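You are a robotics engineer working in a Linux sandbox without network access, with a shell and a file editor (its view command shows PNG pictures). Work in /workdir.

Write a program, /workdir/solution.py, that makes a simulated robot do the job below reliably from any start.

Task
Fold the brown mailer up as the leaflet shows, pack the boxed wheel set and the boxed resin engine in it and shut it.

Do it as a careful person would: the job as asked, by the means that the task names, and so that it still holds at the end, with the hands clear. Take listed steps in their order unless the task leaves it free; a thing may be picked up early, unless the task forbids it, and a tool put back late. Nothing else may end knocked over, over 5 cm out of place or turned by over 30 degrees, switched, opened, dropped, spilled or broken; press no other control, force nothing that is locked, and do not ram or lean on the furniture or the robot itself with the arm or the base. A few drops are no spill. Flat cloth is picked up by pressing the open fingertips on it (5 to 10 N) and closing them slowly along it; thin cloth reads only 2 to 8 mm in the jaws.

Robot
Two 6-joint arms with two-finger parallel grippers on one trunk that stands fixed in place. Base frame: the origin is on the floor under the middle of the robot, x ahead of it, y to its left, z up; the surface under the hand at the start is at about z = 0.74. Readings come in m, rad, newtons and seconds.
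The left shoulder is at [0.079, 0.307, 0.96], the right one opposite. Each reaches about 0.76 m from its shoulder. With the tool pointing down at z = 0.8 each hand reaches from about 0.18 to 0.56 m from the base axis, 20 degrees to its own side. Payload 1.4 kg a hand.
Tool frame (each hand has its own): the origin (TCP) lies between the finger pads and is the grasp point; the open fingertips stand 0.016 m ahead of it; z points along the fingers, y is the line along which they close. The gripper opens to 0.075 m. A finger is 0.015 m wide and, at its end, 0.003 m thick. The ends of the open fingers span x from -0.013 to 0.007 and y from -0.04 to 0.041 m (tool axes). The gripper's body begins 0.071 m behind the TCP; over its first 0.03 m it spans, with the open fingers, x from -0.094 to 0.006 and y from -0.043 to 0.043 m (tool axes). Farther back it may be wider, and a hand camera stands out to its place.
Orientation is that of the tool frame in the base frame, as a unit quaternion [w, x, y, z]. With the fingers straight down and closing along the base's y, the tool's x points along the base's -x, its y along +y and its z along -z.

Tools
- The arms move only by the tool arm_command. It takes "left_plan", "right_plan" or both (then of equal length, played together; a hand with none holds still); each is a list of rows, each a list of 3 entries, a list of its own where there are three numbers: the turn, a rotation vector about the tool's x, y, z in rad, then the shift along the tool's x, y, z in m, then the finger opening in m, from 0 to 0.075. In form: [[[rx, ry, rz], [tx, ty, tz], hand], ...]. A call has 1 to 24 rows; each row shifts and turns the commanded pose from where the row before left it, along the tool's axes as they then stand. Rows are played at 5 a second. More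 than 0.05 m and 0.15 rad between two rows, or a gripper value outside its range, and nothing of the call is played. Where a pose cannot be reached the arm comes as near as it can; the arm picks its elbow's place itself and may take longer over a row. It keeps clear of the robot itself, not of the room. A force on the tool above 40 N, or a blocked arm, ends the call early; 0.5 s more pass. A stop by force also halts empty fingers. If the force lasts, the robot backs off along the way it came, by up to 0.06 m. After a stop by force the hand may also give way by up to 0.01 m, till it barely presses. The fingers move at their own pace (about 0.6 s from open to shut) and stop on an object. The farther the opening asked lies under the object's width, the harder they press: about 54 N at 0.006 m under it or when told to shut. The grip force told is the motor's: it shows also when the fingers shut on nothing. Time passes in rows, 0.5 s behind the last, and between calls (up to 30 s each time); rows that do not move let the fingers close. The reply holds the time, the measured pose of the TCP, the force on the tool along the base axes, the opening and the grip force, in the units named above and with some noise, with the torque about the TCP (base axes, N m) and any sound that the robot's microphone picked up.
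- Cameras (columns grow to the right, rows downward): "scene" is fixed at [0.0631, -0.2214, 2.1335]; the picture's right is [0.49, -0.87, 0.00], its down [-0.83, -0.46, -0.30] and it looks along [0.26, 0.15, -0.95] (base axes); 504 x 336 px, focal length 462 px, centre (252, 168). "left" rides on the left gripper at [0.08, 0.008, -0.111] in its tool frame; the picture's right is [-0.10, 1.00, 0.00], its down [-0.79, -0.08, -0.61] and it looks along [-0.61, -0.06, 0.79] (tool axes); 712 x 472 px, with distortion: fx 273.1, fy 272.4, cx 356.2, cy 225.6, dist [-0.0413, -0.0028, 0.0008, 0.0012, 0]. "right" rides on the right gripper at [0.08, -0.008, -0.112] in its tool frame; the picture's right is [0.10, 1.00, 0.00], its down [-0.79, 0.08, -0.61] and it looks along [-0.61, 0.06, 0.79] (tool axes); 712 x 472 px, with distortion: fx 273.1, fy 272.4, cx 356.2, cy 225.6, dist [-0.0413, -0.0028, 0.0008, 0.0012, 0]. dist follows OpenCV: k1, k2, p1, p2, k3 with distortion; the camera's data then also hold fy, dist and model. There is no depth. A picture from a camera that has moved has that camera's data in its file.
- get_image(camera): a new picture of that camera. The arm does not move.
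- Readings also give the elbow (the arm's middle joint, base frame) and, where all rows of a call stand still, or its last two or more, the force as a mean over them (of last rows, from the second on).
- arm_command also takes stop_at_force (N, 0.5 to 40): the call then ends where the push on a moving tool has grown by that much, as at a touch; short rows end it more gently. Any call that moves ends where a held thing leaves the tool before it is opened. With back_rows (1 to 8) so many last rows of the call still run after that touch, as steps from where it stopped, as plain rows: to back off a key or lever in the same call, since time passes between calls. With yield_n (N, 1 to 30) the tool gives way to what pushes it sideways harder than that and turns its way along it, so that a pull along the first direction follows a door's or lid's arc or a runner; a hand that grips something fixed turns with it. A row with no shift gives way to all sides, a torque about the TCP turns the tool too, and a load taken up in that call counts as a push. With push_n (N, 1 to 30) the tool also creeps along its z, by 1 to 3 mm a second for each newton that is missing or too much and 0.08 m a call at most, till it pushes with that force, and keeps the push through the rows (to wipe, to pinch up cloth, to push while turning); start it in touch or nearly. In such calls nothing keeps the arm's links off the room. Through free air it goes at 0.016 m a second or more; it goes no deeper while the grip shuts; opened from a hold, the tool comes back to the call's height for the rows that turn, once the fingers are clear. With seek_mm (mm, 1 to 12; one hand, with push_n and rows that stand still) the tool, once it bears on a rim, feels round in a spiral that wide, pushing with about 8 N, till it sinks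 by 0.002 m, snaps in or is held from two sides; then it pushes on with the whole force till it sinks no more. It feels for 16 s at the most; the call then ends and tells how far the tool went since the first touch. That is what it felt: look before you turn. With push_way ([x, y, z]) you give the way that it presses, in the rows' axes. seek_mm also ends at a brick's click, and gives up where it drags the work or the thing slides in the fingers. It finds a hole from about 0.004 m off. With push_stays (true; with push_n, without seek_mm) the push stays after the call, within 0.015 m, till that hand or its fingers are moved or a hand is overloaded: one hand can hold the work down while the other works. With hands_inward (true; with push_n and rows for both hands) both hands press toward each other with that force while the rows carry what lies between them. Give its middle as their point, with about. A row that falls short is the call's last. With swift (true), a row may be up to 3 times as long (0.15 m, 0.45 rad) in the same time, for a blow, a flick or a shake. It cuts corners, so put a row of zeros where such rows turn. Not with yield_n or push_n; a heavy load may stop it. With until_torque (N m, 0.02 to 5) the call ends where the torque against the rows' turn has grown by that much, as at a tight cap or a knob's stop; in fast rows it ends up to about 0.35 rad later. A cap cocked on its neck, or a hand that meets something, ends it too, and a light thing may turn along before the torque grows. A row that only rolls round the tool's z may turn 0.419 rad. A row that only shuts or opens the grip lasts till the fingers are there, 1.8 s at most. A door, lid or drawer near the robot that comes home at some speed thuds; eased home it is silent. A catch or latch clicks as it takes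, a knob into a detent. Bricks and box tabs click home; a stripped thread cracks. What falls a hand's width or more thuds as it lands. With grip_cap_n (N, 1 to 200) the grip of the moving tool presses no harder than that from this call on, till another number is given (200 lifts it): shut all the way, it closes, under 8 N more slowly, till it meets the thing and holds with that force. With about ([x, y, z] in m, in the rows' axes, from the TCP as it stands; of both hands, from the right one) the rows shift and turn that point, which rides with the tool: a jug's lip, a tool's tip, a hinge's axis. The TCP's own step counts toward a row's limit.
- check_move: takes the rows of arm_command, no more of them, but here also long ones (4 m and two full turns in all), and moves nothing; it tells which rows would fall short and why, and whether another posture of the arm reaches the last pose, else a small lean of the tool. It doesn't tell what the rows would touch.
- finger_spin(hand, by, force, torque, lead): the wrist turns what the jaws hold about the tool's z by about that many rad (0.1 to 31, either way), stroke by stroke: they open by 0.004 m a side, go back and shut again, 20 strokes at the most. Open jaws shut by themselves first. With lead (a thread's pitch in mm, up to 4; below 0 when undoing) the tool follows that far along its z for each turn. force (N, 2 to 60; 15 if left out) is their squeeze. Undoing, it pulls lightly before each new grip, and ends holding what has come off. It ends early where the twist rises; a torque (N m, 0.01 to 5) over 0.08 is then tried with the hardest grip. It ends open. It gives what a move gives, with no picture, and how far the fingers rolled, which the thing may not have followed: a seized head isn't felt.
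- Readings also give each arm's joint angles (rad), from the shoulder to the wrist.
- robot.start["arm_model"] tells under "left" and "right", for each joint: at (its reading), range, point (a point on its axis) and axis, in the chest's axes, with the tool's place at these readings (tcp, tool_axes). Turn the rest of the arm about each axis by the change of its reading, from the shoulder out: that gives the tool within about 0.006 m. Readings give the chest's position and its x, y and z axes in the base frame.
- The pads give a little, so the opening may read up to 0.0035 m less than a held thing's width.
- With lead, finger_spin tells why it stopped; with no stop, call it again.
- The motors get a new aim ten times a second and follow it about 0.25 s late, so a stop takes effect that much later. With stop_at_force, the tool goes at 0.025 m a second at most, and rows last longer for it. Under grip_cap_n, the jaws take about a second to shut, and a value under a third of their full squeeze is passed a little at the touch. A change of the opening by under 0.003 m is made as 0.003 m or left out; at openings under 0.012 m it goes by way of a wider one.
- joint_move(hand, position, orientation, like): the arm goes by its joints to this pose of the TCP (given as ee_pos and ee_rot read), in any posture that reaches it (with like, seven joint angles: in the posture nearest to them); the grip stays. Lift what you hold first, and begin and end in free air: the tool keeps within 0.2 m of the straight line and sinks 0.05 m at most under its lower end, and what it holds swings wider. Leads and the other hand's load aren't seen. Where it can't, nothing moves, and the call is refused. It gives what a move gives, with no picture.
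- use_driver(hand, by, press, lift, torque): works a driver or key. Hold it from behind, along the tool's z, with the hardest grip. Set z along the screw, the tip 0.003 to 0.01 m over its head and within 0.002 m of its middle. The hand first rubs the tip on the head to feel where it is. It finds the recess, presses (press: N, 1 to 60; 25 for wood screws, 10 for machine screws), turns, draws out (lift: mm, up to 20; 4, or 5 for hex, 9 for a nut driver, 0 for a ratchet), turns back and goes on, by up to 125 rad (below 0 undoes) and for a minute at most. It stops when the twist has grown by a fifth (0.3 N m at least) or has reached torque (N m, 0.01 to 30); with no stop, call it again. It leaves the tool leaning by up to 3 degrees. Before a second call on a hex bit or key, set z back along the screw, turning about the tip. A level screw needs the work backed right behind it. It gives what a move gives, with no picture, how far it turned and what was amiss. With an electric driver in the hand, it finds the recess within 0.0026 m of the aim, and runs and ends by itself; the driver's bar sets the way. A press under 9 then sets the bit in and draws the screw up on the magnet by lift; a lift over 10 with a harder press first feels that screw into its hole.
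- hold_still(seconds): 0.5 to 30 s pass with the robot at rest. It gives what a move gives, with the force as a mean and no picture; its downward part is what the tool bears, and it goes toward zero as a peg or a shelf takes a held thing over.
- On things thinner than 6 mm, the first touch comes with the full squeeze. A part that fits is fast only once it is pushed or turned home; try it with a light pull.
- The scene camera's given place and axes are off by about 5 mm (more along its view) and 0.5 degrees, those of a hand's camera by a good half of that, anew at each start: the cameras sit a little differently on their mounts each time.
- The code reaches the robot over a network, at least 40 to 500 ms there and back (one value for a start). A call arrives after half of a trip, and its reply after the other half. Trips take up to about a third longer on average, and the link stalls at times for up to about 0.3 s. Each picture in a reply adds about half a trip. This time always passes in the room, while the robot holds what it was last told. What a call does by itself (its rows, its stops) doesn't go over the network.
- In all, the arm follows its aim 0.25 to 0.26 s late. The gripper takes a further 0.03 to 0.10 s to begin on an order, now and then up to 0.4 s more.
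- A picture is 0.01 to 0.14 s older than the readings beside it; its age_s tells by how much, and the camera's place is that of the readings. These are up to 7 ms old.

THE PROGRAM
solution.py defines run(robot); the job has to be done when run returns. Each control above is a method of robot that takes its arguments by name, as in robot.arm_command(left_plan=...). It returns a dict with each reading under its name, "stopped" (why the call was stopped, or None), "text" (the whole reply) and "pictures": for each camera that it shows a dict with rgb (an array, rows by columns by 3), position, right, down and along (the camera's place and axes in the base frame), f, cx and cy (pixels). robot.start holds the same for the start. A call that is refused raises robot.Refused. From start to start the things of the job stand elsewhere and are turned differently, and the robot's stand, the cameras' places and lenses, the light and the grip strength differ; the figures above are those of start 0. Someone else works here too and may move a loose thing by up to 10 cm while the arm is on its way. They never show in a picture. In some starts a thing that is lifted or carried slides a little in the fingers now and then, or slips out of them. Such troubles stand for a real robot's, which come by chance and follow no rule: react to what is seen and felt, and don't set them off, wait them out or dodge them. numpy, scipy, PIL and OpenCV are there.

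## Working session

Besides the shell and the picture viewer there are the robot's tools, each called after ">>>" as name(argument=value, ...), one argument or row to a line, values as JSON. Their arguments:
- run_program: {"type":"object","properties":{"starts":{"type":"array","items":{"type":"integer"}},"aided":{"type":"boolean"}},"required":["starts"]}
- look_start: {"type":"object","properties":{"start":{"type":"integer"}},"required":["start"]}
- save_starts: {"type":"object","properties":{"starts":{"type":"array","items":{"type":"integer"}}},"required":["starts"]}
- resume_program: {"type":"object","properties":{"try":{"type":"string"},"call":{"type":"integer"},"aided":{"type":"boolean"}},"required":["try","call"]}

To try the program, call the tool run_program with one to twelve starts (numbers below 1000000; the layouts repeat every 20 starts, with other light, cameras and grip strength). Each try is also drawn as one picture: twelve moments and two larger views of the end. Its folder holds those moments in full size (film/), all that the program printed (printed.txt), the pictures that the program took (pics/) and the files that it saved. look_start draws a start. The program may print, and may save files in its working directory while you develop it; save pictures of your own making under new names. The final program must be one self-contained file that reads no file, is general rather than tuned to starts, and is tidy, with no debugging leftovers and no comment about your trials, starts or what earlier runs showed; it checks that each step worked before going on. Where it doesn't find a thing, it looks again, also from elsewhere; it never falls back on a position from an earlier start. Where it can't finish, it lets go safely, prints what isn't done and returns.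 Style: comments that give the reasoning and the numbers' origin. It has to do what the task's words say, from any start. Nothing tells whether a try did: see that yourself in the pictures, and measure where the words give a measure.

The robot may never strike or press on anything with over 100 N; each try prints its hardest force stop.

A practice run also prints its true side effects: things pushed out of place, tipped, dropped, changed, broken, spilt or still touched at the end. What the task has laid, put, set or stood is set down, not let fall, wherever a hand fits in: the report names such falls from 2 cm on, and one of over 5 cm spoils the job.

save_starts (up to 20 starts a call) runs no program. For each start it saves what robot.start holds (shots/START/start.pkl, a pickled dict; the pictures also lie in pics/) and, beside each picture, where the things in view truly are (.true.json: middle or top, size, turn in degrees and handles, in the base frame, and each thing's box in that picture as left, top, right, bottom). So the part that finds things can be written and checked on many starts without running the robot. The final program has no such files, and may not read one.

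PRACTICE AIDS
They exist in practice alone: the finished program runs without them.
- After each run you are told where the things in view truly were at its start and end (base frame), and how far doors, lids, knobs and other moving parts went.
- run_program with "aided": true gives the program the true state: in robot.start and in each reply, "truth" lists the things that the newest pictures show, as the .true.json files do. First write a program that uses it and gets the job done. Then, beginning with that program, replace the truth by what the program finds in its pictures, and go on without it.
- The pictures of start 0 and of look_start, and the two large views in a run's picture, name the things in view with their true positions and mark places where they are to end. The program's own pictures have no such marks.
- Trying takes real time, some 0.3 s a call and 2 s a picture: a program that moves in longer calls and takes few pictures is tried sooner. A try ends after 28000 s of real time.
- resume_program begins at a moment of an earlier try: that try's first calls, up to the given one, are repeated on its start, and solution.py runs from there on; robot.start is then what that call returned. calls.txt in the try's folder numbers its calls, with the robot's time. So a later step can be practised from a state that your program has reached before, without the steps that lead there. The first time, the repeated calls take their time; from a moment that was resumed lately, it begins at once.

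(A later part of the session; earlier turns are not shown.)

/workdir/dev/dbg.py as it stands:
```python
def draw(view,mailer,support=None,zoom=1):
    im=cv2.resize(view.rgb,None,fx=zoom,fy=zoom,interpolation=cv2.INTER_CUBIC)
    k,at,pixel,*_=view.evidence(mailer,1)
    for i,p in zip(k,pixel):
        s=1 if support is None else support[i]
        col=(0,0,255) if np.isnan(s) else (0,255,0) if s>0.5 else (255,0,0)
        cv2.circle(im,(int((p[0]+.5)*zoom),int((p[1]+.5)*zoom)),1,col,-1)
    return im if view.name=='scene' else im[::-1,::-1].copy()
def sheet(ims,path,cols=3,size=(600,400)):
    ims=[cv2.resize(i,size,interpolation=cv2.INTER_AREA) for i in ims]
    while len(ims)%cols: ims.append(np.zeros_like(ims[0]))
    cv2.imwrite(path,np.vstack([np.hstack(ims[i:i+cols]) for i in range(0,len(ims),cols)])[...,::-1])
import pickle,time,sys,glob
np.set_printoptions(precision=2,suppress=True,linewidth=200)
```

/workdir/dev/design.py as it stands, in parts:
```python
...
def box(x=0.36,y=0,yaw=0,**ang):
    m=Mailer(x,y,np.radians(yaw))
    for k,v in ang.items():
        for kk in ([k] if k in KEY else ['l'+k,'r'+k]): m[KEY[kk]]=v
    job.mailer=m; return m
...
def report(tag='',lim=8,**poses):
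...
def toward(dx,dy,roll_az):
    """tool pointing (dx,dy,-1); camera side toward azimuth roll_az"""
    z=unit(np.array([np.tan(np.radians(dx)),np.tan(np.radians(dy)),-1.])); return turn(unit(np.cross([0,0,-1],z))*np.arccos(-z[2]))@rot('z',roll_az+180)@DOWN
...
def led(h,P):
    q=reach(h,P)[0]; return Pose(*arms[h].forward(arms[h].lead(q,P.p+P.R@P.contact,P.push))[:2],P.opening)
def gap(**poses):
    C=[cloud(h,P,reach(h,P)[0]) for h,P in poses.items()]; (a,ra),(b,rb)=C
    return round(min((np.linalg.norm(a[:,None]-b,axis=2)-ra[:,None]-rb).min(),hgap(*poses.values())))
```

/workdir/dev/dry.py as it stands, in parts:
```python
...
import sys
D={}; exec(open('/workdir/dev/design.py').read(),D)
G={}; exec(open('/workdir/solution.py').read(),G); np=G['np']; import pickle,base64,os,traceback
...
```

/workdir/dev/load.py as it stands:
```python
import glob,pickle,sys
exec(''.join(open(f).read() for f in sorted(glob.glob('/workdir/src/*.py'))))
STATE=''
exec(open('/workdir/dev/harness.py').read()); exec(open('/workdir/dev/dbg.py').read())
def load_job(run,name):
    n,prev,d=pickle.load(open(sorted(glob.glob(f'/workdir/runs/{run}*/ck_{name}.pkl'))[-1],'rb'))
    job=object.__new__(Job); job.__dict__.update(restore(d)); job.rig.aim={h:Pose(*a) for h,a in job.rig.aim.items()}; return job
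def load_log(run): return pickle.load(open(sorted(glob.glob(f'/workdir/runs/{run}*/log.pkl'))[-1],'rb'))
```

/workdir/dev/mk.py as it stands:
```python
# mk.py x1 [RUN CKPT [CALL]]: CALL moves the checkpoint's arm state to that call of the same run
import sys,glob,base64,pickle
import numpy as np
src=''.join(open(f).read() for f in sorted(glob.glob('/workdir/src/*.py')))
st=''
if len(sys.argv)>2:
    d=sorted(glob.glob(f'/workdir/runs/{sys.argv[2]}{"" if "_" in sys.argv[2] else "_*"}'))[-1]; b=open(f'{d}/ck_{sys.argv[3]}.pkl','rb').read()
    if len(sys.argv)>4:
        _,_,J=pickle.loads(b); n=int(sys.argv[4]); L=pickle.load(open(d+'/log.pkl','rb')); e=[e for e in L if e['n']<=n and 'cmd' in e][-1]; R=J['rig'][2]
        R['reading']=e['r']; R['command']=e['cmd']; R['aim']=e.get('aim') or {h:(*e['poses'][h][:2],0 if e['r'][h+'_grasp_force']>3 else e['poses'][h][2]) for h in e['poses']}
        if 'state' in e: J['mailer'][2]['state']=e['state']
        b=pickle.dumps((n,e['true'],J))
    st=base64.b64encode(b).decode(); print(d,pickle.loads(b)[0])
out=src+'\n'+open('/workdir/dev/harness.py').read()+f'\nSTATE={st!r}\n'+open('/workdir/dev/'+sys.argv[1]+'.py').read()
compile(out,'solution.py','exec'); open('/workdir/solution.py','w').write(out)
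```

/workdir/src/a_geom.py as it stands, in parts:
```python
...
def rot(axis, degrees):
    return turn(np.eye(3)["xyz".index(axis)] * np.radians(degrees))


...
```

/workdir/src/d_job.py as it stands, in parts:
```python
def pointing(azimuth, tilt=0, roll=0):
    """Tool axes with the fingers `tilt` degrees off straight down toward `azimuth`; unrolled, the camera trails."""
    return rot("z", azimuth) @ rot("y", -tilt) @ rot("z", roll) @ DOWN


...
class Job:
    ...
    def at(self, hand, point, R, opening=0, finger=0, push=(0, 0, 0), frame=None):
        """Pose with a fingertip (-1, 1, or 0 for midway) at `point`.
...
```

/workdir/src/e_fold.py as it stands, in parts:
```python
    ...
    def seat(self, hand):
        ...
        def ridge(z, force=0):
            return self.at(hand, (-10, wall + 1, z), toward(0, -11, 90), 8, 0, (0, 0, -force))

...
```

```bash
cd /workdir && cat > dev/d1.py <<'EOF'
exec(open('/workdir/dev/design.py').read())
box(0.40,0,0,F=88,B=88,fe=88,be=88,lo=90,lt=57,li=123,ro=45,ri=25)
wall=90
for lean in (48,52):
  R=rot('x',-lean)@pointing(0,24)
  prop=lambda y,z,o,d=0:at('right',(-3,-y,z),R,o,1,(0,0,-d))
  P=led('right',prop(wall-22,4,32,10))
  print('lean',lean,'pinch',[gap(left=led('left',at('left',(-5,89,38),pointing(0,24),o,0,(0,0,-3))),right=P) for o in (8,18)],'up',gap(left=at('left',(-5,91,85),pointing(0,24),18),right=P))
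  for dx,dy,cam in ((0,-11,90),(0,-15,90),(-5,-11,90),(5,-11,90),(0,-11,110),(0,-11,70),(8,-8,120),(0,-18,90)):
    print(dx,dy,cam,[gap(left=led('left',at('left',(-10,wall+1,z),toward(dx,dy,cam),8,0,(0,0,-f))),right=P) for z,f in((85,0),(67,10),(65,24),(65,31))],end=' ')
    report(left=at('left',(-10,wall+1,65),toward(dx,dy,cam),8),right=prop(wall-22,4,32))
EOF
python3 dev/d1.py | cut -c1-220
```

```text
lean 48 pinch [39, 39] up 59
0 -11 90 [66, 50, 31, 26]  |L j4:45 lfe:7(f-1@-8) lo:-1(f+1@-0) lt:-3(f-1@2) li:-3(f-1@2) |R j4:54 table:1(f-1@0) bot:-1(f-1@0) F:4(palm@120) B:4(palm@81) L:5(palm@82) lfe:-1(f+1@0) lbe:1(f+1@-2) lo:-0(f+1@0) li:-1(f+1@0
0 -15 90 [68, 59, 39, 34]  |L j4:48 lfe:7(f-1@-7) lo:-1(f+1@0) lt:-3(f-1@2) li:-3(f-1@2) |R j4:54 table:1(f-1@0) bot:-1(f-1@0) F:4(palm@120) B:4(palm@81) L:5(palm@82) lfe:-1(f+1@0) lbe:1(f+1@-2) lo:-0(f+1@0) li:-1(f+1@0)
-5 -11 90 [66, 51, 28, 24]  |L j4:38 lfe:7(f-1@-9) lo:-2(f+1@0) lt:-3(f+1@3) li:-3(f+1@3) |R j4:54 table:1(f-1@0) bot:-1(f-1@0) F:4(palm@120) B:4(palm@81) L:5(palm@82) lfe:-1(f+1@0) lbe:1(f+1@-2) lo:-0(f+1@0) li:-1(f+1@0
5 -11 90 [65, 49, 31, 28]  |L j4:52 lfe:6(f-1@-7) lo:-2(f-1@0) lt:-3(f-1@3) li:-3(f-1@3) |R j4:54 table:1(f-1@0) bot:-1(f-1@0) F:4(palm@120) B:4(palm@81) L:5(palm@82) lfe:-1(f+1@0) lbe:1(f+1@-2) lo:-0(f+1@0) li:-1(f+1@0)
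0 -11 110 [56, 40, 30, 22]  |L j4:43 L:-2(palm@96) T:-2(palm@96) lfe:6(f-1@-8) lo:-1(f+1@-0) lt:-3(f+1@2) li:-3(f+1@2) |R j4:54 table:1(f-1@0) bot:-1(f-1@0) F:4(palm@120) B:4(palm@81) L:5(palm@82) lfe:-1(f+1@0) lbe:1(f+1
0 -11 70 [69, 50, 30, 22]  |L j6:43 lfe:7(f-1@-8) lo:-1(f-1@-0) lt:-3(f-1@2) li:-3(f-1@2) |R j4:54 table:1(f-1@0) bot:-1(f-1@0) F:4(palm@120) B:4(palm@81) L:5(palm@82) lfe:-1(f+1@0) lbe:1(f+1@-2) lo:-0(f+1@0) li:-1(f+1@0
8 -8 120 [60, 39, 27, 20]  |L j4:51 L:-1(palm@90) T:-1(palm@92) lfe:5(f-1@-6) lo:-1(f+1@-1) lt:-3(f+1@1) li:-3(f+1@1) |R j4:54 table:1(f-1@0) bot:-1(f-1@0) F:4(palm@120) B:4(palm@81) L:5(palm@82) lfe:-1(f+1@0) lbe:1(f+1@
0 -18 90 [71, 61, 43, 40]  |L j4:50 lfe:7(f-1@-7) lo:-2(f+1@0) lt:-3(f-1@2) li:-3(f-1@2) |R j4:54 table:1(f-1@0) bot:-1(f-1@0) F:4(palm@120) B:4(palm@81) L:5(palm@82) lfe:-1(f+1@0) lbe:1(f+1@-2) lo:-0(f+1@0) li:-1(f+1@0)
lean 52 pinch [42, 42] up 62
0 -11 90 [76, 59, 38, 31]  |L j4:45 lfe:7(f-1@-8) lo:-1(f+1@-0) lt:-3(f-1@2) li:-3(f-1@2) |R j4:47 table:1(f-1@0) bot:-1(f-1@0) F:5(palm@119) B:4(palm@81) L:5(palm@82) lfe:-0(f+1@0) lbe:3(f+1@-3) lo:1(f+1@0) li:-1(f+1@0)
0 -15 90 [76, 62, 44, 40]  |L j4:48 lfe:7(f-1@-7) lo:-1(f+1@0) lt:-3(f-1@2) li:-3(f-1@2) |R j4:47 table:1(f-1@0) bot:-1(f-1@0) F:5(palm@119) B:4(palm@81) L:5(palm@82) lfe:-0(f+1@0) lbe:3(f+1@-3) lo:1(f+1@0) li:-1(f+1@0) 
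-5 -11 90 [76, 59, 36, 28]  |L j4:38 lfe:7(f-1@-9) lo:-2(f+1@0) lt:-3(f+1@3) li:-3(f+1@3) |R j4:47 table:1(f-1@0) bot:-1(f-1@0) F:5(palm@119) B:4(palm@81) L:5(palm@82) lfe:-0(f+1@0) lbe:3(f+1@-3) lo:1(f+1@0) li:-1(f+1@0)
5 -11 90 [74, 58, 38, 32]  |L j4:52 lfe:6(f-1@-7) lo:-2(f-1@0) lt:-3(f-1@3) li:-3(f-1@3) |R j4:47 table:1(f-1@0) bot:-1(f-1@0) F:5(palm@119) B:4(palm@81) L:5(palm@82) lfe:-0(f+1@0) lbe:3(f+1@-3) lo:1(f+1@0) li:-1(f+1@0) 
0 -11 110 [66, 48, 36, 27]  |L j4:43 L:-2(palm@96) T:-2(palm@96) lfe:6(f-1@-8) lo:-1(f+1@-0) lt:-3(f+1@2) li:-3(f+1@2) |R j4:47 table:1(f-1@0) bot:-1(f-1@0) F:5(palm@119) B:4(palm@81) L:5(palm@82) lfe:-0(f+1@0) lbe:3(f+1
0 -11 70 [78, 58, 35, 27]  |L j6:43 lfe:7(f-1@-8) lo:-1(f-1@-0) lt:-3(f-1@2) li:-3(f-1@2) |R j4:47 table:1(f-1@0) bot:-1(f-1@0) F:5(palm@119) B:4(palm@81) L:5(palm@82) lfe:-0(f+1@0) lbe:3(f+1@-3) lo:1(f+1@0) li:-1(f+1@0)
8 -8 120 [64, 44, 32, 23]  |L j4:51 L:-1(palm@90) T:-1(palm@92) lfe:5(f-1@-6) lo:-1(f+1@-1) lt:-3(f+1@1) li:-3(f+1@1) |R j4:47 table:1(f-1@0) bot:-1(f-1@0) F:5(palm@119) B:4(palm@81) L:5(palm@82) lfe:-0(f+1@0) lbe:3(f+1@
0 -18 90 [76, 64, 49, 44]  |L j4:50 lfe:7(f-1@-7) lo:-2(f+1@0) lt:-3(f-1@2) li:-3(f-1@2) |R j4:47 table:1(f-1@0) bot:-1(f-1@0) F:5(palm@119) B:4(palm@81) L:5(palm@82) lfe:-0(f+1@0) lbe:3(f+1@-3) lo:1(f+1@0) li:-1(f+1@0) 
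```

```bash
cd /workdir && sed -i 's/toward(0, -11, 90), 8/toward(0, -14, 90), 8/' src/e_fold.py && cat > dev/d1.py <<'EOF'
exec(open('/workdir/dev/load.py').read())
L=[e for e in load_log('090_start23') if 'pic' in e and e['cam']!='scene']
pick=lambda n:[e for e in L if e['n']<=n][-2:]
sheet([e['pic']['rgb'][::-1,::-1] for n in (192,375,436) for e in pick(n)],'v/a.png',2,(712,472))
EOF
python3 dev/d1.py
```

```text
(no output)
```

View /workdir/v/a.png

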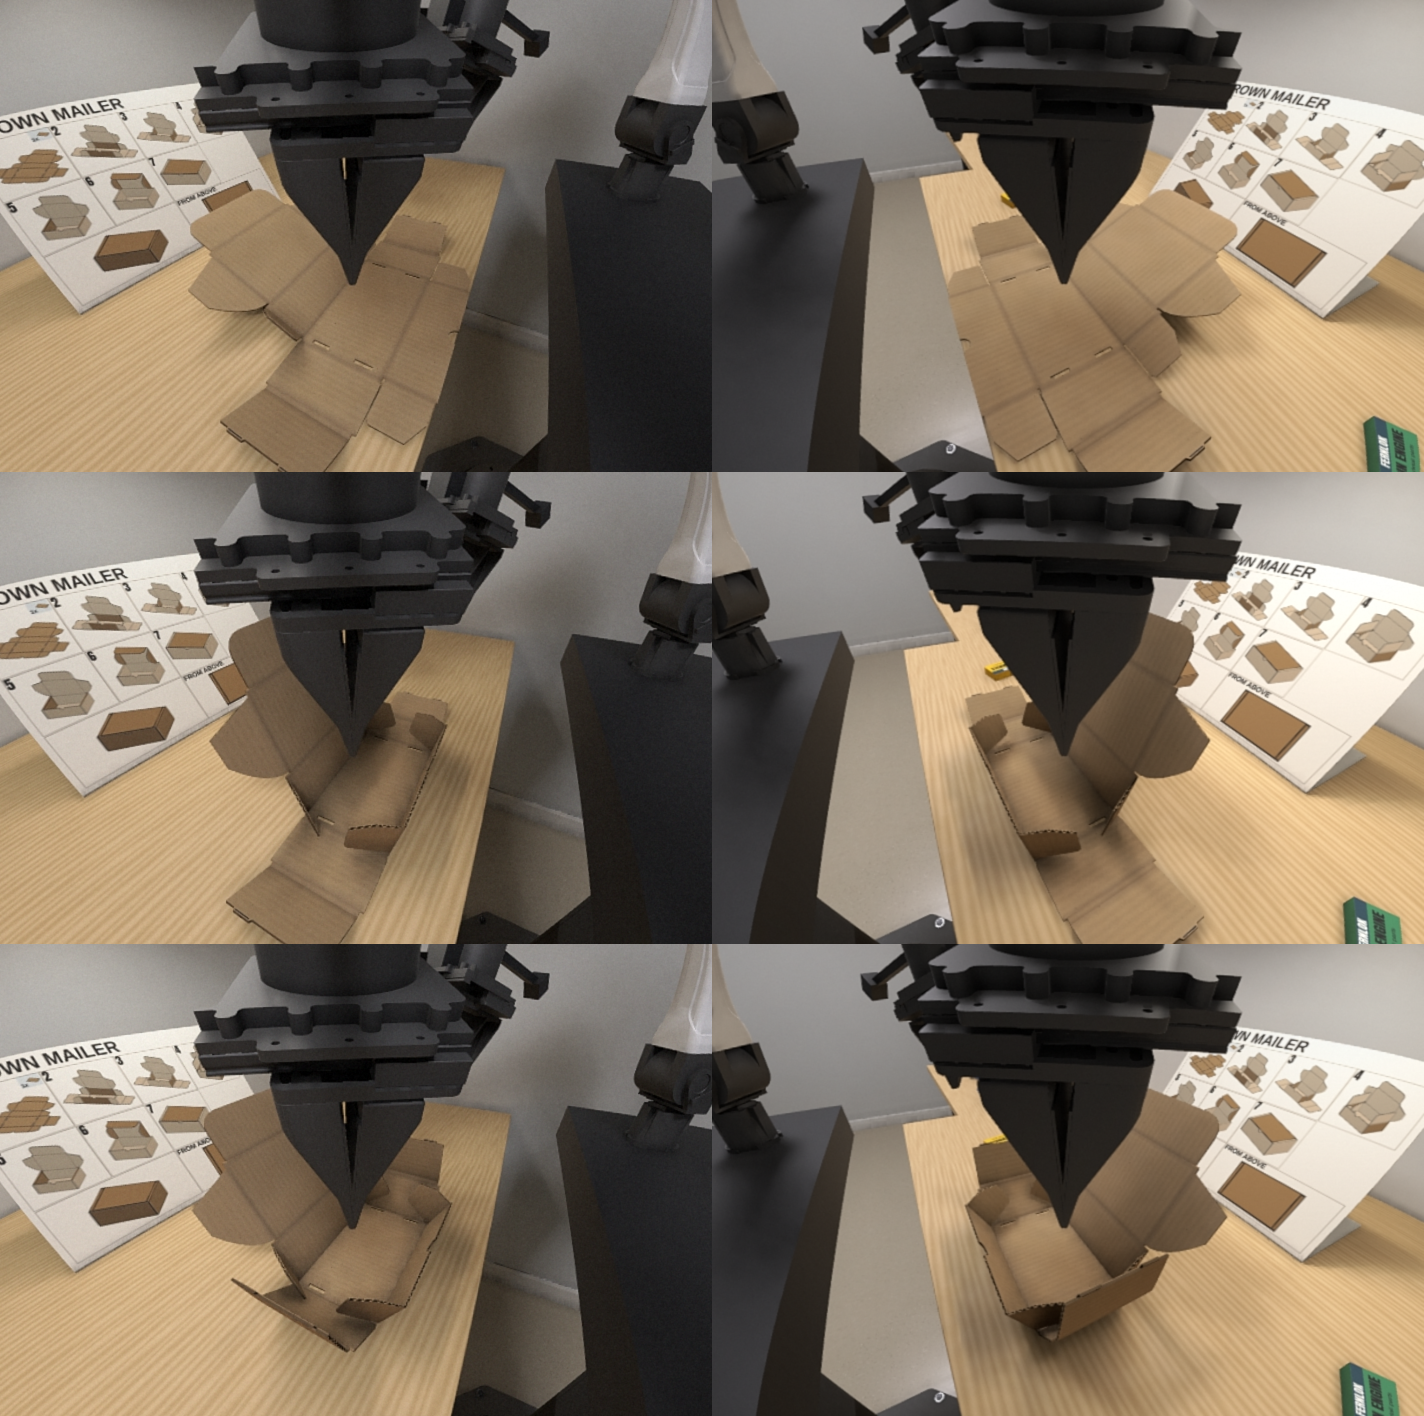

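```bash
cd /workdir && python3 dev/mk.py x1
```

```text
(no output)
```

>>> run_program(
  starts=[21,22,24,26,28,29,34,35],
  aided=true,
)

```text
start 21: the program ran to its end; ended at 655 s after 358 calls; force stops 0; side effects: none; picture: runs/091_start21/film.png
truly, at the start (base frame, m): brown mailer middle [0.407, -0.007, 0.741], turned -82.0 degrees; boxed wheel set middle [0.63, 0.296, 0.749], turned 58.0 degrees; brown mailer inside top [0.411, -0.006, 0.743], turned -82.0 degrees; boxed resin engine middle [0.651, -0.251, 0.749], turned -89.0 degrees; brown mailer right inner wall middle [0.434, -0.199, 0.741], turned to 0.0 degrees (shut 90.0, open 0.0); brown mailer left inner wall middle [0.381, 0.185, 0.741], turned to 0.0 degrees (shut 90.0, open 0.0); brown mailer right front ear middle [0.337, -0.133, 0.741], turned to -0.0 degrees (shut 90.0, open 0.0); brown mailer right wall top middle [0.429, -0.165, 0.741], turned to 0.0 degrees (shut 90.0, open 0.0); brown mailer left wall top middle [0.385, 0.152, 0.741], turned to 0.0 degrees (shut 90.0, open 0.0); brown mailer right outer wall middle [0.424, -0.131, 0.741], turned to -0.0 degrees (shut 90.0, open 0.0)
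truly, at the end (base frame, m): brown mailer middle [0.45, 0.002, 0.742], turned -69.0 degrees; boxed wheel set middle [0.451, 0.343, 0.749], turned 59.0 degrees; brown mailer inside top [0.453, 0.004, 0.743], turned -69.0 degrees; boxed resin engine middle [0.458, -0.35, 0.749], turned -90.0 degrees; brown mailer left front ear middle [0.332, 0.08, 0.757], turned to 0.0 degrees (shut 90.0, open 0.0); brown mailer right front ear middle [0.414, -0.134, 0.757], turned to -0.0 degrees (shut 90.0, open 0.0); brown mailer left inner wall middle [0.381, 0.182, 0.752], turned to 18.4 degrees (shut 90.0, open 0.0); brown mailer left wall top middle [0.392, 0.152, 0.742], turned to 0.4 degrees (shut 90.0, open 0.0); brown mailer left outer wall middle [0.405, 0.119, 0.742], turned to -0.0 degrees (shut 90.0, open 0.0); brown mailer front wall middle [0.372, -0.028, 0.758], turned to 31.7 degrees (shut 90.0, open 0.0); brown mailer left back ear middle [0.478, 0.124, 0.776], turned to 56.4 degrees (shut 90.0, open 0.0); brown mailer right outer wall middle [0.495, -0.114, 0.742], turned to 0.0 degrees (shut 90.0, open 0.0); brown mailer right inner wall middle [0.518, -0.176, 0.755], turned to 24.9 degrees (shut 90.0, open 0.0); brown mailer right wall top middle [0.507, -0.147, 0.742], turned to 0.0 degrees (shut 90.0, open 0.0); brown mailer left lid wing middle [0.557, 0.156, 0.807], turned to -1.3 degrees (shut 90.0, open 0.0); brown mailer back wall middle [0.527, 0.032, 0.759], turned to 34.1 degrees (shut 90.0, open 0.0)
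truly, parts that move: brown mailer right inner wall turns from 90 (shut) to 0 (open) degrees: 0 at the start, 0 to 61.3 on the way, 24.9 at the end; brown mailer left inner wall turns from 90 (shut) to 0 (open) degrees: 0 at the start, 0 to 51.2 on the way, 18.4 at the end; brown mailer right front ear turns from 90 (shut) to 0 (open) degrees: -0 at the start, -0 to -0 on the way, -0 at the end; brown mailer right wall top turns from 90 (shut) to 0 (open) degrees: 0 at the start, -1.1 to 1.9 on the way, 0 at the end; brown mailer left wall top turns from 90 (shut) to 0 (open) degrees: 0 at the start, -0.5 to 0.4 on the way, 0.4 at the end; brown mailer right outer wall turns from 90 (shut) to 0 (open) degrees: -0 at the start, -0.1 to 0.1 on the way, 0 at the end; brown mailer left front ear turns from 90 (shut) to 0 (open) degrees: -0 at the start, -0 to -0 on the way, 0 at the end; brown mailer left outer wall turns from 90 (shut) to 0 (open) degrees: -0 at the start, -0 to 0.3 on the way, -0 at the end
EXC

start 22: the program ran to its end; ended at 170 s after 101 calls; force stops 0; side effects: none; picture: runs/091_start22/film.png
truly, at the start (base frame, m): brown mailer middle [0.264, -0.011, 0.741], turned -114.0 degrees; boxed wheel set middle [0.441, 0.213, 0.749], turned 124.0 degrees; brown mailer inside top [0.267, -0.012, 0.743], turned -114.0 degrees; boxed resin engine middle [0.524, -0.29, 0.749], turned 24.0 degrees; folded blue t-shirt middle [0.51, 0.603, 0.771], turned -89.0 degrees; folded blue t-shirt middle [0.513, 0.607, 0.75], turned -91.0 degrees; brown mailer left inner wall middle [0.343, 0.167, 0.741], turned to 0.0 degrees (shut 90.0, open 0.0); brown mailer left wall top middle [0.329, 0.135, 0.741], turned to 0.0 degrees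 (shut 90.0, open 0.0); brown mailer left front ear middle [0.231, 0.13, 0.741], turned to -0.0 degrees (shut 90.0, open 0.0); brown mailer right lid wing middle [0.38, -0.178, 0.741], turned to 0.0 degrees (shut 90.0, open 0.0); brown mailer right inner wall middle [0.184, -0.188, 0.741], turned to 0.0 degrees (shut 90.0, open 0.0); brown mailer left outer wall middle [0.315, 0.103, 0.741], turned to -0.0 degrees (shut 90.0, open 0.0); brown mailer right back ear middle [0.296, -0.151, 0.741], turned to 0.0 degrees (shut 90.0, open 0.0)
truly, at the end (base frame, m): brown mailer middle [0.278, -0.002, 0.742], turned -95.0 degrees; boxed wheel set middle [0.459, 0.346, 0.749], turned 125.0 degrees; brown mailer inside top [0.282, -0.002, 0.743], turned -95.0 degrees; boxed resin engine middle [0.45, -0.345, 0.749], turned 24.0 degrees; brown mailer left front ear middle [0.202, 0.121, 0.742], turned to 0.0 degrees (shut 90.0, open 0.0); brown mailer right wall top middle [0.263, -0.161, 0.742], turned to 0.2 degrees (shut 90.0, open 0.0); brown mailer right outer wall middle [0.266, -0.126, 0.741], turned to -0.0 degrees (shut 90.0, open 0.0); brown mailer right front ear middle [0.181, -0.108, 0.742], turned to 0.0 degrees (shut 90.0, open 0.0); brown mailer right inner wall middle [0.26, -0.195, 0.742], turned to 0.0 degrees (shut 90.0, open 0.0); brown mailer left outer wall middle [0.29, 0.123, 0.741], turned to -0.0 degrees (shut 90.0, open 0.0); brown mailer left wall top middle [0.293, 0.157, 0.742], turned to 0.1 degrees (shut 90.0, open 0.0); brown mailer left inner wall middle [0.296, 0.192, 0.742], turned to -0.0 degrees (shut 90.0, open 0.0); brown mailer right back ear middle [0.354, -0.124, 0.742], turned to 0.0 degrees (shut 90.0, open 0.0); brown mailer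 front wall middle [0.191, 0.006, 0.742], turned to 0.0 degrees (shut 90.0, open 0.0); brown mailer left back ear middle [0.375, 0.105, 0.742], turned to 0.0 degrees (shut 90.0, open 0.0); brown mailer back wall middle [0.366, -0.01, 0.742], turned to -0.0 degrees (shut 90.0, open 0.0)
truly, parts that move: brown mailer left inner wall turns from 90 (shut) to 0 (open) degrees: 0 at the start, 0 to 0 on the way, -0 at the end; brown mailer left wall top turns from 90 (shut) to 0 (open) degrees: 0 at the start, 0 to 0.1 on the way, 0.1 at the end; brown mailer left front ear turns from 90 (shut) to 0 (open) degrees: -0 at the start, -0 to -0 on the way, 0 at the end; brown mailer right lid wing turns from 90 (shut) to 0 (open) degrees: 0 at the start, 0 to 0 on the way, 0 at the end; brown mailer right inner wall turns from 90 (shut) to 0 (open) degrees: 0 at the start, 0 to 0 on the way, 0 at the end; brown mailer left outer wall turns from 90 (shut) to 0 (open) degrees: -0 at the start, -0 to -0 on the way, -0 at the end; brown mailer right back ear turns from 90 (shut) to 0 (open) degrees: 0 at the start, 0 to 0 on the way, 0 at the end; brown mailer right wall top turns from 90 (shut) to 0 (open) degrees: 0 at the start, 0 to 0.2 on the way, 0.2 at the end
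EXC

start 24: the program ran to its end; ended at 404 s after 285 calls; force stops 0; side effects: none; picture: runs/091_start24/film.png
truly, at the start (base frame, m): brown mailer middle [0.276, -0.104, 0.741], turned -72.0 degrees; boxed wheel set middle [0.413, 0.161, 0.749], turned -80.0 degrees; brown mailer inside top [0.28, -0.103, 0.743], turned -72.0 degrees; boxed resin engine middle [0.447, -0.366, 0.749], turned -110.0 degrees; brown mailer right wall top middle [0.325, -0.257, 0.741], turned to 0.0 degrees (shut 90.0, open 0.0); brown mailer right outer wall middle [0.314, -0.224, 0.741], turned to -0.0 degrees (shut 90.0, open 0.0); brown mailer right inner wall middle [0.335, -0.289, 0.741], turned to 0.0 degrees (shut 90.0, open 0.0); brown mailer right front ear middle [0.228, -0.24, 0.741], turned to -0.0 degrees (shut 90.0, open 0.0); brown mailer right back ear middle [0.394, -0.188, 0.741], turned to 0.0 degrees (shut 90.0, open 0.0); folded blue t-shirt middle [0.46, 0.553, 0.771], turned -89.0 degrees; folded blue t-shirt middle [0.463, 0.557, 0.75], turned -91.0 degrees; brown mailer front wall middle [0.193, -0.131, 0.741], turned to 0.0 degrees (shut 90.0, open 0.0); brown mailer back wall middle [0.36, -0.078, 0.741], turned to -0.0 degrees (shut 90.0, open 0.0); brown mailer right lid wing middle [0.475, -0.152, 0.741], turned to 0.0 degrees (shut 90.0, open 0.0); brown mailer lid middle [0.443, -0.052, 0.741], turned to -0.0 degrees (shut 90.0, open 0.0); brown mailer left front ear middle [0.159, -0.021, 0.741], turned to -0.0 degrees (shut 90.0, open 0.0)
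truly, at the end (base frame, m): brown mailer middle [0.279, 0.02, 0.742], turned -96.0 degrees; boxed wheel set middle [0.459, 0.35, 0.749], turned -79.0 degrees; brown mailer inside top [0.283, 0.019, 0.743], turned -96.0 degrees; boxed resin engine middle [0.447, -0.366, 0.749], turned -110.0 degrees; brown mailer right wall top middle [0.261, -0.139, 0.742], turned to 0.2 degrees (shut 90.0, open 0.0); brown mailer left front ear middle [0.206, 0.144, 0.742], turned to 1.3 degrees (shut 90.0, open 0.0); brown mailer right outer wall middle [0.265, -0.104, 0.742], turned to -0.0 degrees (shut 90.0, open 0.0); brown mailer right inner wall middle [0.257, -0.173, 0.742], turned to 0.0 degrees (shut 90.0, open 0.0); brown mailer right front ear middle [0.18, -0.085, 0.742], turned to 0.2 degrees (shut 90.0, open 0.0); brown mailer left back ear middle [0.358, 0.113, 0.777], turned to 62.8 degrees (shut 90.0, open 0.0); brown mailer left outer wall middle [0.293, 0.144, 0.742], turned to 0.6 degrees (shut 90.0, open 0.0); brown mailer left wall top middle [0.297, 0.179, 0.742], turned to 0.2 degrees (shut 90.0, open 0.0); brown mailer left inner wall middle [0.301, 0.213, 0.743], turned to 0.1 degrees (shut 90.0, open 0.0); brown mailer right back ear middle [0.347, -0.104, 0.759], turned to 0.1 degrees (shut 90.0, open 0.0); brown mailer right lid wing middle [0.42, -0.102, 0.808], turned to 0.0 degrees (shut 90.0, open 0.0); brown mailer front wall middle [0.192, 0.03, 0.742], turned to 0.0 degrees (shut 90.0, open 0.0)
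truly, parts that move: brown mailer right wall top turns from 90 (shut) to 0 (open) degrees: 0 at the start, 0 to 0.3 on the way, 0.2 at the end; brown mailer right outer wall turns from 90 (shut) to 0 (open) degrees: -0 at the start, -0 to -0 on the way, -0 at the end; brown mailer right inner wall turns from 90 (shut) to 0 (open) degrees: 0 at the start, 0 to 0 on the way, 0 at the end; brown mailer right front ear turns from 90 (shut) to 0 (open) degrees: -0 at the start, -0 to 0.2 on the way, 0.2 at the end; brown mailer right back ear turns from 90 (shut) to 0 (open) degrees: 0 at the start, 0 to 0.1 on the way, 0.1 at the end; brown mailer front wall turns from 90 (shut) to 0 (open) degrees: 0 at the start, 0 to 0 on the way, 0 at the end; brown mailer back wall turns from 90 (shut) to 0 (open) degrees: -0 at the start, -0 to 78.9 on the way, 35.4 at the end; brown mailer right lid wing turns from 90 (shut) to 0 (open) degrees: 0 at the start, 0 to 0 on the way, 0 at the end
EXC

start 26: the program ran to its end; ended at 670 s after 366 calls; force stops 0; side effects: none; picture: runs/091_start26/film.png
truly, at the start (base frame, m): brown mailer middle [0.309, 0.083, 0.741], turned -72.0 degrees; boxed wheel set middle [0.522, 0.329, 0.749], turned -111.0 degrees; brown mailer inside top [0.312, 0.084, 0.743], turned -72.0 degrees; boxed resin engine middle [0.491, -0.198, 0.749], turned -38.0 degrees; brown mailer left inner wall middle [0.247, 0.267, 0.741], turned to 0.0 degrees (shut 90.0, open 0.0); brown mailer left wall top middle [0.258, 0.235, 0.741], turned to 0.0 degrees (shut 90.0, open 0.0); brown mailer left outer wall middle [0.269, 0.202, 0.741], turned to -0.0 degrees (shut 90.0, open 0.0); brown mailer left back ear middle [0.354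, 0.219, 0.741], turned to 0.0 degrees (shut 90.0, open 0.0); brown mailer right inner wall middle [0.37, -0.101, 0.741], turned to 0.0 degrees (shut 90.0, open 0.0); folded blue t-shirt middle [0.51, 0.703, 0.771], turned -89.0 degrees; brown mailer left lid wing middle [0.441, 0.238, 0.741], turned to 0.0 degrees (shut 90.0, open 0.0); brown mailer left front ear middle [0.19, 0.165, 0.741], turned to -0.0 degrees (shut 90.0, open 0.0); folded blue t-shirt middle [0.513, 0.707, 0.75], turned -91.0 degrees; brown mailer right wall top middle [0.359, -0.069, 0.741], turned to 0.0 degrees (shut 90.0, open 0.0); brown mailer right front ear middle [0.263, -0.054, 0.741], turned to -0.0 degrees (shut 90.0, open 0.0)
truly, at the end (base frame, m): brown mailer middle [0.442, -0.002, 0.742], turned -71.0 degrees; boxed wheel set middle [0.522, 0.329, 0.749], turned -111.0 degrees; brown mailer inside top [0.446, 0.0, 0.743], turned -71.0 degrees; boxed resin engine middle [0.444, -0.35, 0.749], turned -39.0 degrees; brown mailer left front ear middle [0.327, 0.08, 0.756], turned to 0.6 degrees (shut 90.0, open 0.0); brown mailer right front ear middle [0.401, -0.137, 0.756], turned to 0.5 degrees (shut 90.0, open 0.0); brown mailer left inner wall middle [0.38, 0.179, 0.755], turned to 25.4 degrees (shut 90.0, open 0.0); brown mailer left wall top middle [0.39, 0.15, 0.742], turned to 0.1 degrees (shut 90.0, open 0.0); brown mailer left outer wall middle [0.402, 0.117, 0.742], turned to -0.0 degrees (shut 90.0, open 0.0); brown mailer left back ear middle [0.474, 0.118, 0.777], turned to 60.4 degrees (shut 90.0, open 0.0); brown mailer front wall middle [0.363, -0.029, 0.756], turned to 28.6 degrees (shut 90.0, open 0.0); brown mailer right outer wall middle [0.483, -0.12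, 0.742], turned to 0.1 degrees (shut 90.0, open 0.0); brown mailer right inner wall middle [0.504, -0.182, 0.755], turned to 26.2 degrees (shut 90.0, open 0.0); brown mailer right wall top middle [0.494, -0.153, 0.742], turned to 0.1 degrees (shut 90.0, open 0.0); brown mailer left lid wing middle [0.554, 0.148, 0.808], turned to -1.3 degrees (shut 90.0, open 0.0); brown mailer back wall middle [0.52, 0.025, 0.76], turned to 34.9 degrees (shut 90.0, open 0.0)
truly, parts that move: brown mailer left inner wall turns from 90 (shut) to 0 (open) degrees: 0 at the start, 0 to 61.4 on the way, 25.4 at the end; brown mailer left wall top turns from 90 (shut) to 0 (open) degrees: 0 at the start, -1.3 to 0.5 on the way, 0.1 at the end; brown mailer left outer wall turns from 90 (shut) to 0 (open) degrees: -0 at the start, -0.1 to 0.7 on the way, -0 at the end; brown mailer left back ear turns from 90 (shut) to 0 (open) degrees: 0 at the start, 0 to 110.1 on the way, 60.4 at the end; brown mailer right inner wall turns from 90 (shut) to 0 (open) degrees: 0 at the start, 0 to 62.8 on the way, 26.2 at the end; brown mailer left lid wing turns from 90 (shut) to 0 (open) degrees: 0 at the start, -6.8 to 0.2 on the way, -1.3 at the end; brown mailer left front ear turns from 90 (shut) to 0 (open) degrees: -0 at the start, -0 to 0.7 on the way, 0.6 at the end; brown mailer right wall top turns from 90 (shut) to 0 (open) degrees: 0 at the start, -0.8 to 1.1 on the way, 0.1 at the end
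EXC

start 28: the program ran to its end; ended at 394 s after 206 calls; force stops 0; side effects: none; picture: runs/091_start28/film.png
truly, at the start (base frame, m): brown mailer middle [0.254, -0.043, 0.741], turned -76.0 degrees; boxed wheel set middle [0.387, 0.225, 0.749], turned 115.0 degrees; brown mailer inside top [0.258, -0.042, 0.743], turned -76.0 degrees; boxed resin engine middle [0.441, -0.203, 0.749], turned -78.0 degrees; brown mailer left back ear middle [0.309, 0.09, 0.741], turned to 0.0 degrees (shut 90.0, open 0.0); brown mailer right wall top middle [0.294, -0.198, 0.741], turned to 0.0 degrees (shut 90.0, open 0.0); brown mailer right inner wall middle [0.303, -0.231, 0.741], turned to 0.0 degrees (shut 90.0, open 0.0); brown mailer right outer wall middle [0.286, -0.164, 0.741], turned to -0.0 degrees (shut 90.0, open 0.0); brown mailer right back ear middle [0.367, -0.133, 0.741], turned to 0.0 degrees (shut 90.0, open 0.0); brown mailer left lid wing middle [0.397, 0.103, 0.741], turned to 0.0 degrees (shut 90.0, open 0.0); brown mailer left outer wall middle [0.223, 0.078, 0.741], turned to -0.0 degrees (shut 90.0, open 0.0); brown mailer back wall middle [0.34, -0.021, 0.741], turned to -0.0 degrees (shut 90.0, open 0.0); brown mailer left wall top middle [0.214, 0.112, 0.741], turned to 0.0 degrees (shut 90.0, open 0.0); brown mailer lid middle [0.423, 0.001, 0.741], turned to -0.0 degrees (shut 90.0, open 0.0); brown mailer left inner wall middle [0.206, 0.145, 0.741], turned to 0.0 degrees (shut 90.0, open 0.0); brown mailer right front ear middle [0.199, -0.176, 0.741], turned to -0.0 degrees (shut 90.0, open 0.0)
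truly, at the end (base frame, m): brown mailer middle [0.264, 0.012, 0.741], turned -97.0 degrees; boxed wheel set middle [0.453, 0.347, 0.749], turned 116.0 degrees; brown mailer inside top [0.268, 0.012, 0.743], turned -97.0 degrees; boxed resin engine middle [0.457, -0.346, 0.749], turned -78.0 degrees; brown mailer right wall top middle [0.246, -0.147, 0.742], turned to 0.1 degrees (shut 90.0, open 0.0); brown mailer right outer wall middle [0.25, -0.112, 0.742], turned to 0.1 degrees (shut 90.0, open 0.0); brown mailer left front ear middle [0.192, 0.136, 0.742], turned to 1.3 degrees (shut 90.0, open 0.0); brown mailer right front ear middle [0.165, -0.092, 0.742], turned to 0.7 degrees (shut 90.0, open 0.0); brown mailer left back ear middle [0.343, 0.105, 0.777], turned to 62.5 degrees (shut 90.0, open 0.0); brown mailer right inner wall middle [0.242, -0.181, 0.742], turned to -0.0 degrees (shut 90.0, open 0.0); brown mailer left outer wall middle [0.279, 0.136, 0.742], turned to 0.7 degrees (shut 90.0, open 0.0); brown mailer left wall top middle [0.283, 0.171, 0.742], turned to 0.1 degrees (shut 90.0, open 0.0); brown mailer left inner wall middle [0.287, 0.205, 0.743], turned to -0.0 degrees (shut 90.0, open 0.0); brown mailer right back ear middle [0.331, -0.112, 0.76], turned to 0.0 degrees (shut 90.0, open 0.0); brown mailer right lid wing middle [0.403, -0.11, 0.811], turned to 0.0 degrees (shut 90.0, open 0.0); brown mailer left lid wing middle [0.428, 0.099, 0.811], turned to -1.6 degrees (shut 90.0, open 0.0)
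truly, parts that move: brown mailer left back ear turns from 90 (shut) to 0 (open) degrees: 0 at the start, 0 to 112.1 on the way, 62.5 at the end; brown mailer right wall top turns from 90 (shut) to 0 (open) degrees: 0 at the start, 0 to 0.1 on the way, 0.1 at the end; brown mailer right inner wall turns from 90 (shut) to 0 (open) degrees: 0 at the start, 0 to 0 on the way, -0 at the end; brown mailer right outer wall turns from 90 (shut) to 0 (open) degrees: -0 at the start, -0 to 0.4 on the way, 0.1 at the end; brown mailer right back ear turns from 90 (shut) to 0 (open) degrees: 0 at the start, 0 to 0 on the way, 0 at the end; brown mailer left lid wing turns from 90 (shut) to 0 (open) degrees: 0 at the start, -7.4 to 0.1 on the way, -1.6 at the end; brown mailer left outer wall turns from 90 (shut) to 0 (open) degrees: -0 at the start, -0 to 0.8 on the way, 0.7 at the end; brown mailer back wall turns from 90 (shut) to 0 (open) degrees: -0 at the start, -0.1 to 79.8 on the way, 37.1 at the end
EXC

start 29: the program ran to its end; ended at 345 s after 180 calls; force stops 0; side effects: none; picture: runs/091_start29/film.png
truly, at the start (base frame, m): brown mailer middle [0.282, 0.094, 0.741], turned -76.0 degrees; boxed wheel set middle [0.381, 0.3, 0.749], turned 38.0 degrees; brown mailer inside top [0.286, 0.095, 0.743], turned -76.0 degrees; boxed resin engine middle [0.423, -0.276, 0.749], turned 128.0 degrees; brown mailer right wall top middle [0.319, -0.062, 0.741], turned to 0.0 degrees (shut 90.0, open 0.0); brown mailer right front ear middle [0.224, -0.038, 0.741], turned to -0.0 degrees (shut 90.0, open 0.0); brown mailer right outer wall middle [0.311, -0.028, 0.741], turned to -0.0 degrees (shut 90.0, open 0.0); brown mailer right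 inner wall middle [0.327, -0.095, 0.741], turned to 0.0 degrees (shut 90.0, open 0.0); brown mailer right back ear middle [0.393, 0.002, 0.741], turned to 0.0 degrees (shut 90.0, open 0.0); brown mailer front wall middle [0.196, 0.073, 0.741], turned to 0.0 degrees (shut 90.0, open 0.0); brown mailer left outer wall middle [0.252, 0.215, 0.741], turned to -0.0 degrees (shut 90.0, open 0.0); brown mailer left back ear middle [0.339, 0.226, 0.741], turned to 0.0 degrees (shut 90.0, open 0.0); brown mailer left wall top middle [0.244, 0.249, 0.741], turned to 0.0 degrees (shut 90.0, open 0.0); brown mailer left front ear middle [0.171, 0.185, 0.741], turned to -0.0 degrees (shut 90.0, open 0.0); brown mailer left inner wall middle [0.236, 0.283, 0.741], turned to 0.0 degrees (shut 90.0, open 0.0); brown mailer back wall middle [0.367, 0.114, 0.741], turned to -0.0 degrees (shut 90.0, open 0.0)
truly, at the end (base frame, m): brown mailer middle [0.285, 0.02, 0.742], turned -98.0 degrees; boxed wheel set middle [0.496, 0.348, 0.749], turned 38.0 degrees; brown mailer inside top [0.289, 0.019, 0.743], turned -98.0 degrees; boxed resin engine middle [0.453, -0.344, 0.749], turned 128.0 degrees; brown mailer left front ear middle [0.215, 0.146, 0.742], turned to 1.0 degrees (shut 90.0, open 0.0); brown mailer right wall top middle [0.262, -0.139, 0.742], turned to 0.1 degrees (shut 90.0, open 0.0); brown mailer right outer wall middle [0.267, -0.104, 0.742], turned to -0.0 degrees (shut 90.0, open 0.0); brown mailer right front ear middle [0.183, -0.082, 0.742], turned to 0.5 degrees (shut 90.0, open 0.0); brown mailer right inner wall middle [0.258, -0.173, 0.742], turned to 0.1 degrees (shut 90.0, open 0.0); brown mailer left outer wall middle [0.302, 0.143, 0.742], turned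 to 0.6 degrees (shut 90.0, open 0.0); brown mailer left back ear middle [0.365, 0.111, 0.777], turned to 62.3 degrees (shut 90.0, open 0.0); brown mailer left wall top middle [0.307, 0.178, 0.742], turned to 0.3 degrees (shut 90.0, open 0.0); brown mailer left inner wall middle [0.312, 0.212, 0.743], turned to 0.0 degrees (shut 90.0, open 0.0); brown mailer right back ear middle [0.348, -0.105, 0.76], turned to 0.0 degrees (shut 90.0, open 0.0); brown mailer right lid wing middle [0.421, -0.106, 0.811], turned to 0.0 degrees (shut 90.0, open 0.0); brown mailer front wall middle [0.198, 0.032, 0.742], turned to 0.1 degrees (shut 90.0, open 0.0)
truly, parts that move: brown mailer right wall top turns from 90 (shut) to 0 (open) degrees: 0 at the start, -0.1 to 0.1 on the way, 0.1 at the end; brown mailer right front ear turns from 90 (shut) to 0 (open) degrees: -0 at the start, -0 to 0.5 on the way, 0.5 at the end; brown mailer right outer wall turns from 90 (shut) to 0 (open) degrees: -0 at the start, -0 to 0.3 on the way, -0 at the end; brown mailer right inner wall turns from 90 (shut) to 0 (open) degrees: 0 at the start, 0 to 0.1 on the way, 0.1 at the end; brown mailer right back ear turns from 90 (shut) to 0 (open) degrees: 0 at the start, 0 to 0 on the way, 0 at the end; brown mailer front wall turns from 90 (shut) to 0 (open) degrees: 0 at the start, 0 to 0.1 on the way, 0.1 at the end; brown mailer left outer wall turns from 90 (shut) to 0 (open) degrees: -0 at the start, -0.1 to 0.8 on the way, 0.6 at the end; brown mailer left back ear turns from 90 (shut) to 0 (open) degrees: 0 at the start, 0 to 112.5 on the way, 62.3 at the end
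EXC

start 34: the program ran to its end; ended at 118 s after 91 calls; force stops 0; side effects: none; picture: runs/091_start34/film.png
truly, at the start (base frame, m): brown mailer middle [0.253, -0.026, 0.741], turned -116.0 degrees; boxed wheel set middle [0.446, 0.226, 0.749], turned -135.0 degrees; brown mailer inside top [0.256, -0.028, 0.743], turned -116.0 degrees; boxed resin engine middle [0.469, -0.28, 0.749], turned -44.0 degrees; folded blue t-shirt middle [0.46, 0.703, 0.771], turned -89.0 degrees; folded blue t-shirt middle [0.463, 0.707, 0.75], turned -91.0 degrees; brown mailer right inner wall middle [0.167, -0.2, 0.741], turned to 0.0 degrees (shut 90.0, open 0.0); brown mailer right lid wing middle [0.363, -0.198, 0.741], turned to 0.0 degrees (shut 90.0, open 0.0); brown mailer right back ear middle [0.279, -0.168, 0.741], turned to 0.0 degrees (shut 90.0, open 0.0); brown mailer right wall top middle [0.182, -0.17, 0.741], turned to 0.0 degrees (shut 90.0, open 0.0); brown mailer left inner wall middle [0.339, 0.148, 0.741], turned to 0.0 degrees (shut 90.0, open 0.0); brown mailer right outer wall middle [0.197, -0.138, 0.741], turned to -0.0 degrees (shut 90.0, open 0.0); brown mailer left wall top middle [0.323, 0.117, 0.741], turned to 0.0 degrees (shut 90.0, open 0.0)
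truly, at the end (base frame, m): brown mailer middle [0.253, -0.026, 0.741], turned -116.0 degrees; boxed wheel set middle [0.444, 0.347, 0.749], turned -135.0 degrees; brown mailer inside top [0.256, -0.028, 0.743], turned -116.0 degrees; boxed resin engine middle [0.447, -0.342, 0.749], turned -44.0 degrees; brown mailer left front ear middle [0.226, 0.115, 0.741], turned to -0.0 degrees (shut 90.0, open 0.0); brown mailer right front ear middle [0.124, -0.091, 0.741], turned to -0.0 degrees (shut 90.0, open 0.0); brown mailer right wall top middle [0.182, -0.17, 0.741], turned to 0.0 degrees (shut 90.0, open 0.0); brown mailer left wall top middle [0.323, 0.117, 0.741], turned to 0.0 degrees (shut 90.0, open 0.0); brown mailer right outer wall middle [0.197, -0.138, 0.741], turned to -0.0 degrees (shut 90.0, open 0.0); brown mailer left outer wall middle [0.308, 0.086, 0.741], turned to -0.0 degrees (shut 90.0, open 0.0); brown mailer left inner wall middle [0.339, 0.148, 0.741], turned to 0.0 degrees (shut 90.0, open 0.0); brown mailer right inner wall middle [0.167, -0.2, 0.741], turned to 0.0 degrees (shut 90.0, open 0.0); brown mailer front wall middle [0.174, 0.012, 0.741], turned to 0.0 degrees (shut 90.0, open 0.0); brown mailer right back ear middle [0.279, -0.168, 0.741], turned to 0.0 degrees (shut 90.0, open 0.0); brown mailer left back ear middle [0.381, 0.038, 0.741], turned to 0.0 degrees (shut 90.0, open 0.0); brown mailer back wall middle [0.332, -0.065, 0.741], turned to -0.0 degrees (shut 90.0, open 0.0)
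truly, parts that move: brown mailer right inner wall turns from 90 (shut) to 0 (open) degrees: 0 at the start, 0 to 0 on the way, 0 at the end; brown mailer right lid wing turns from 90 (shut) to 0 (open) degrees: 0 at the start, 0 to 0 on the way, 0 at the end; brown mailer right back ear turns from 90 (shut) to 0 (open) degrees: 0 at the start, 0 to 0 on the way, 0 at the end; brown mailer right wall top turns from 90 (shut) to 0 (open) degrees: 0 at the start, 0 to 0 on the way, 0 at the end; brown mailer left inner wall turns from 90 (shut) to 0 (open) degrees: 0 at the start, 0 to 0 on the way, 0 at the end; brown mailer right outer wall turns from 90 (shut) to 0 (open) degrees: -0 at the start, -0 to -0 on the way, -0 at the end; brown mailer left wall top turns from 90 (shut) to 0 (open) degrees: 0 at the start, 0 to 0 on the way, 0 at the end; brown mailer left front ear turns from 90 (shut) to 0 (open) degrees: -0 at the start, -0 to -0 on the way, -0 at the end
EXC

start 35: the program ran to its end; ended at 635 s after 344 calls; force stops 0; side effects: none; picture: runs/091_start35/film.png
truly, at the start (base frame, m): brown mailer middle [0.307, 0.154, 0.741], turned -110.0 degrees; boxed wheel set middle [0.502, 0.341, 0.749], turned 119.0 degrees; brown mailer inside top [0.311, 0.152, 0.743], turned -110.0 degrees; boxed resin engine middle [0.457, -0.259, 0.749], turned 113.0 degrees; brown mailer left front ear middle [0.264, 0.291, 0.741], turned to -0.0 degrees (shut 90.0, open 0.0); brown mailer left inner wall middle [0.372, 0.336, 0.741], turned to 0.0 degrees (shut 90.0, open 0.0); brown mailer left wall top middle [0.361, 0.304, 0.741], turned to 0.0 degrees (shut 90.0, open 0.0); brown mailer left outer wall middle [0.349, 0.271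, 0.741], turned to -0.0 degrees (shut 90.0, open 0.0); brown mailer front wall middle [0.225, 0.183, 0.741], turned to 0.0 degrees (shut 90.0, open 0.0); brown mailer left back ear middle [0.427, 0.233, 0.741], turned to 0.0 degrees (shut 90.0, open 0.0); folded blue t-shirt middle [0.51, 0.753, 0.771], turned -89.0 degrees; folded blue t-shirt middle [0.513, 0.757, 0.75], turned -91.0 degrees
truly, at the end (base frame, m): brown mailer middle [0.444, -0.001, 0.742], turned -74.0 degrees; boxed wheel set middle [0.502, 0.341, 0.749], turned 119.0 degrees; brown mailer inside top [0.448, 0.001, 0.743], turned -74.0 degrees; boxed resin engine middle [0.447, -0.344, 0.749], turned 113.0 degrees; brown mailer left front ear middle [0.332, 0.087, 0.754], turned to 0.7 degrees (shut 90.0, open 0.0); brown mailer right front ear middle [0.395, -0.134, 0.753], turned to -0.0 degrees (shut 90.0, open 0.0); brown mailer left inner wall middle [0.392, 0.183, 0.754], turned to 23.4 degrees (shut 90.0, open 0.0); brown mailer left wall top middle [0.4, 0.153, 0.742], turned to 0.5 degrees (shut 90.0, open 0.0); brown mailer left outer wall middle [0.41, 0.12, 0.742], turned to -0.0 degrees (shut 90.0, open 0.0); brown mailer left back ear middle [0.481, 0.117, 0.777], turned to 59.0 degrees (shut 90.0, open 0.0); brown mailer front wall middle [0.362, -0.024, 0.754], turned to 23.0 degrees (shut 90.0, open 0.0); brown mailer right outer wall middle [0.479, -0.121, 0.742], turned to 0.1 degrees (shut 90.0, open 0.0); brown mailer right wall top middle [0.488, -0.154, 0.742], turned to 0.1 degrees (shut 90.0, open 0.0); brown mailer right inner wall middle [0.497, -0.186, 0.751], turned to 18.3 degrees (shut 90.0, open 0.0); brown mailer left lid wing middle [0.561, 0.142, 0.812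], turned to -1.4 degrees (shut 90.0, open 0.0); brown mailer back wall middle [0.523, 0.022, 0.761], turned to 37.0 degrees (shut 90.0, open 0.0)
truly, parts that move: brown mailer left front ear turns from 90 (shut) to 0 (open) degrees: -0 at the start, -0 to 0.7 on the way, 0.7 at the end; brown mailer left inner wall turns from 90 (shut) to 0 (open) degrees: 0 at the start, 0 to 51.9 on the way, 23.4 at the end; brown mailer left wall top turns from 90 (shut) to 0 (open) degrees: 0 at the start, 0 to 2.4 on the way, 0.5 at the end; brown mailer left outer wall turns from 90 (shut) to 0 (open) degrees: -0 at the start, -0.1 to 0.7 on the way, -0 at the end; brown mailer front wall turns from 90 (shut) to 0 (open) degrees: 0 at the start, 0 to 61.2 on the way, 23 at the end; brown mailer left back ear turns from 90 (shut) to 0 (open) degrees: 0 at the start, 0 to 112.2 on the way, 59 at the end; brown mailer back wall turns from 90 (shut) to 0 (open) degrees: -0 at the start, -0.1 to 82.1 on the way, 37 at the end; brown mailer right outer wall turns from 90 (shut) to 0 (open) degrees: -0 at the start, -0 to 0.1 on the way, 0.1 at the end
EXC
```

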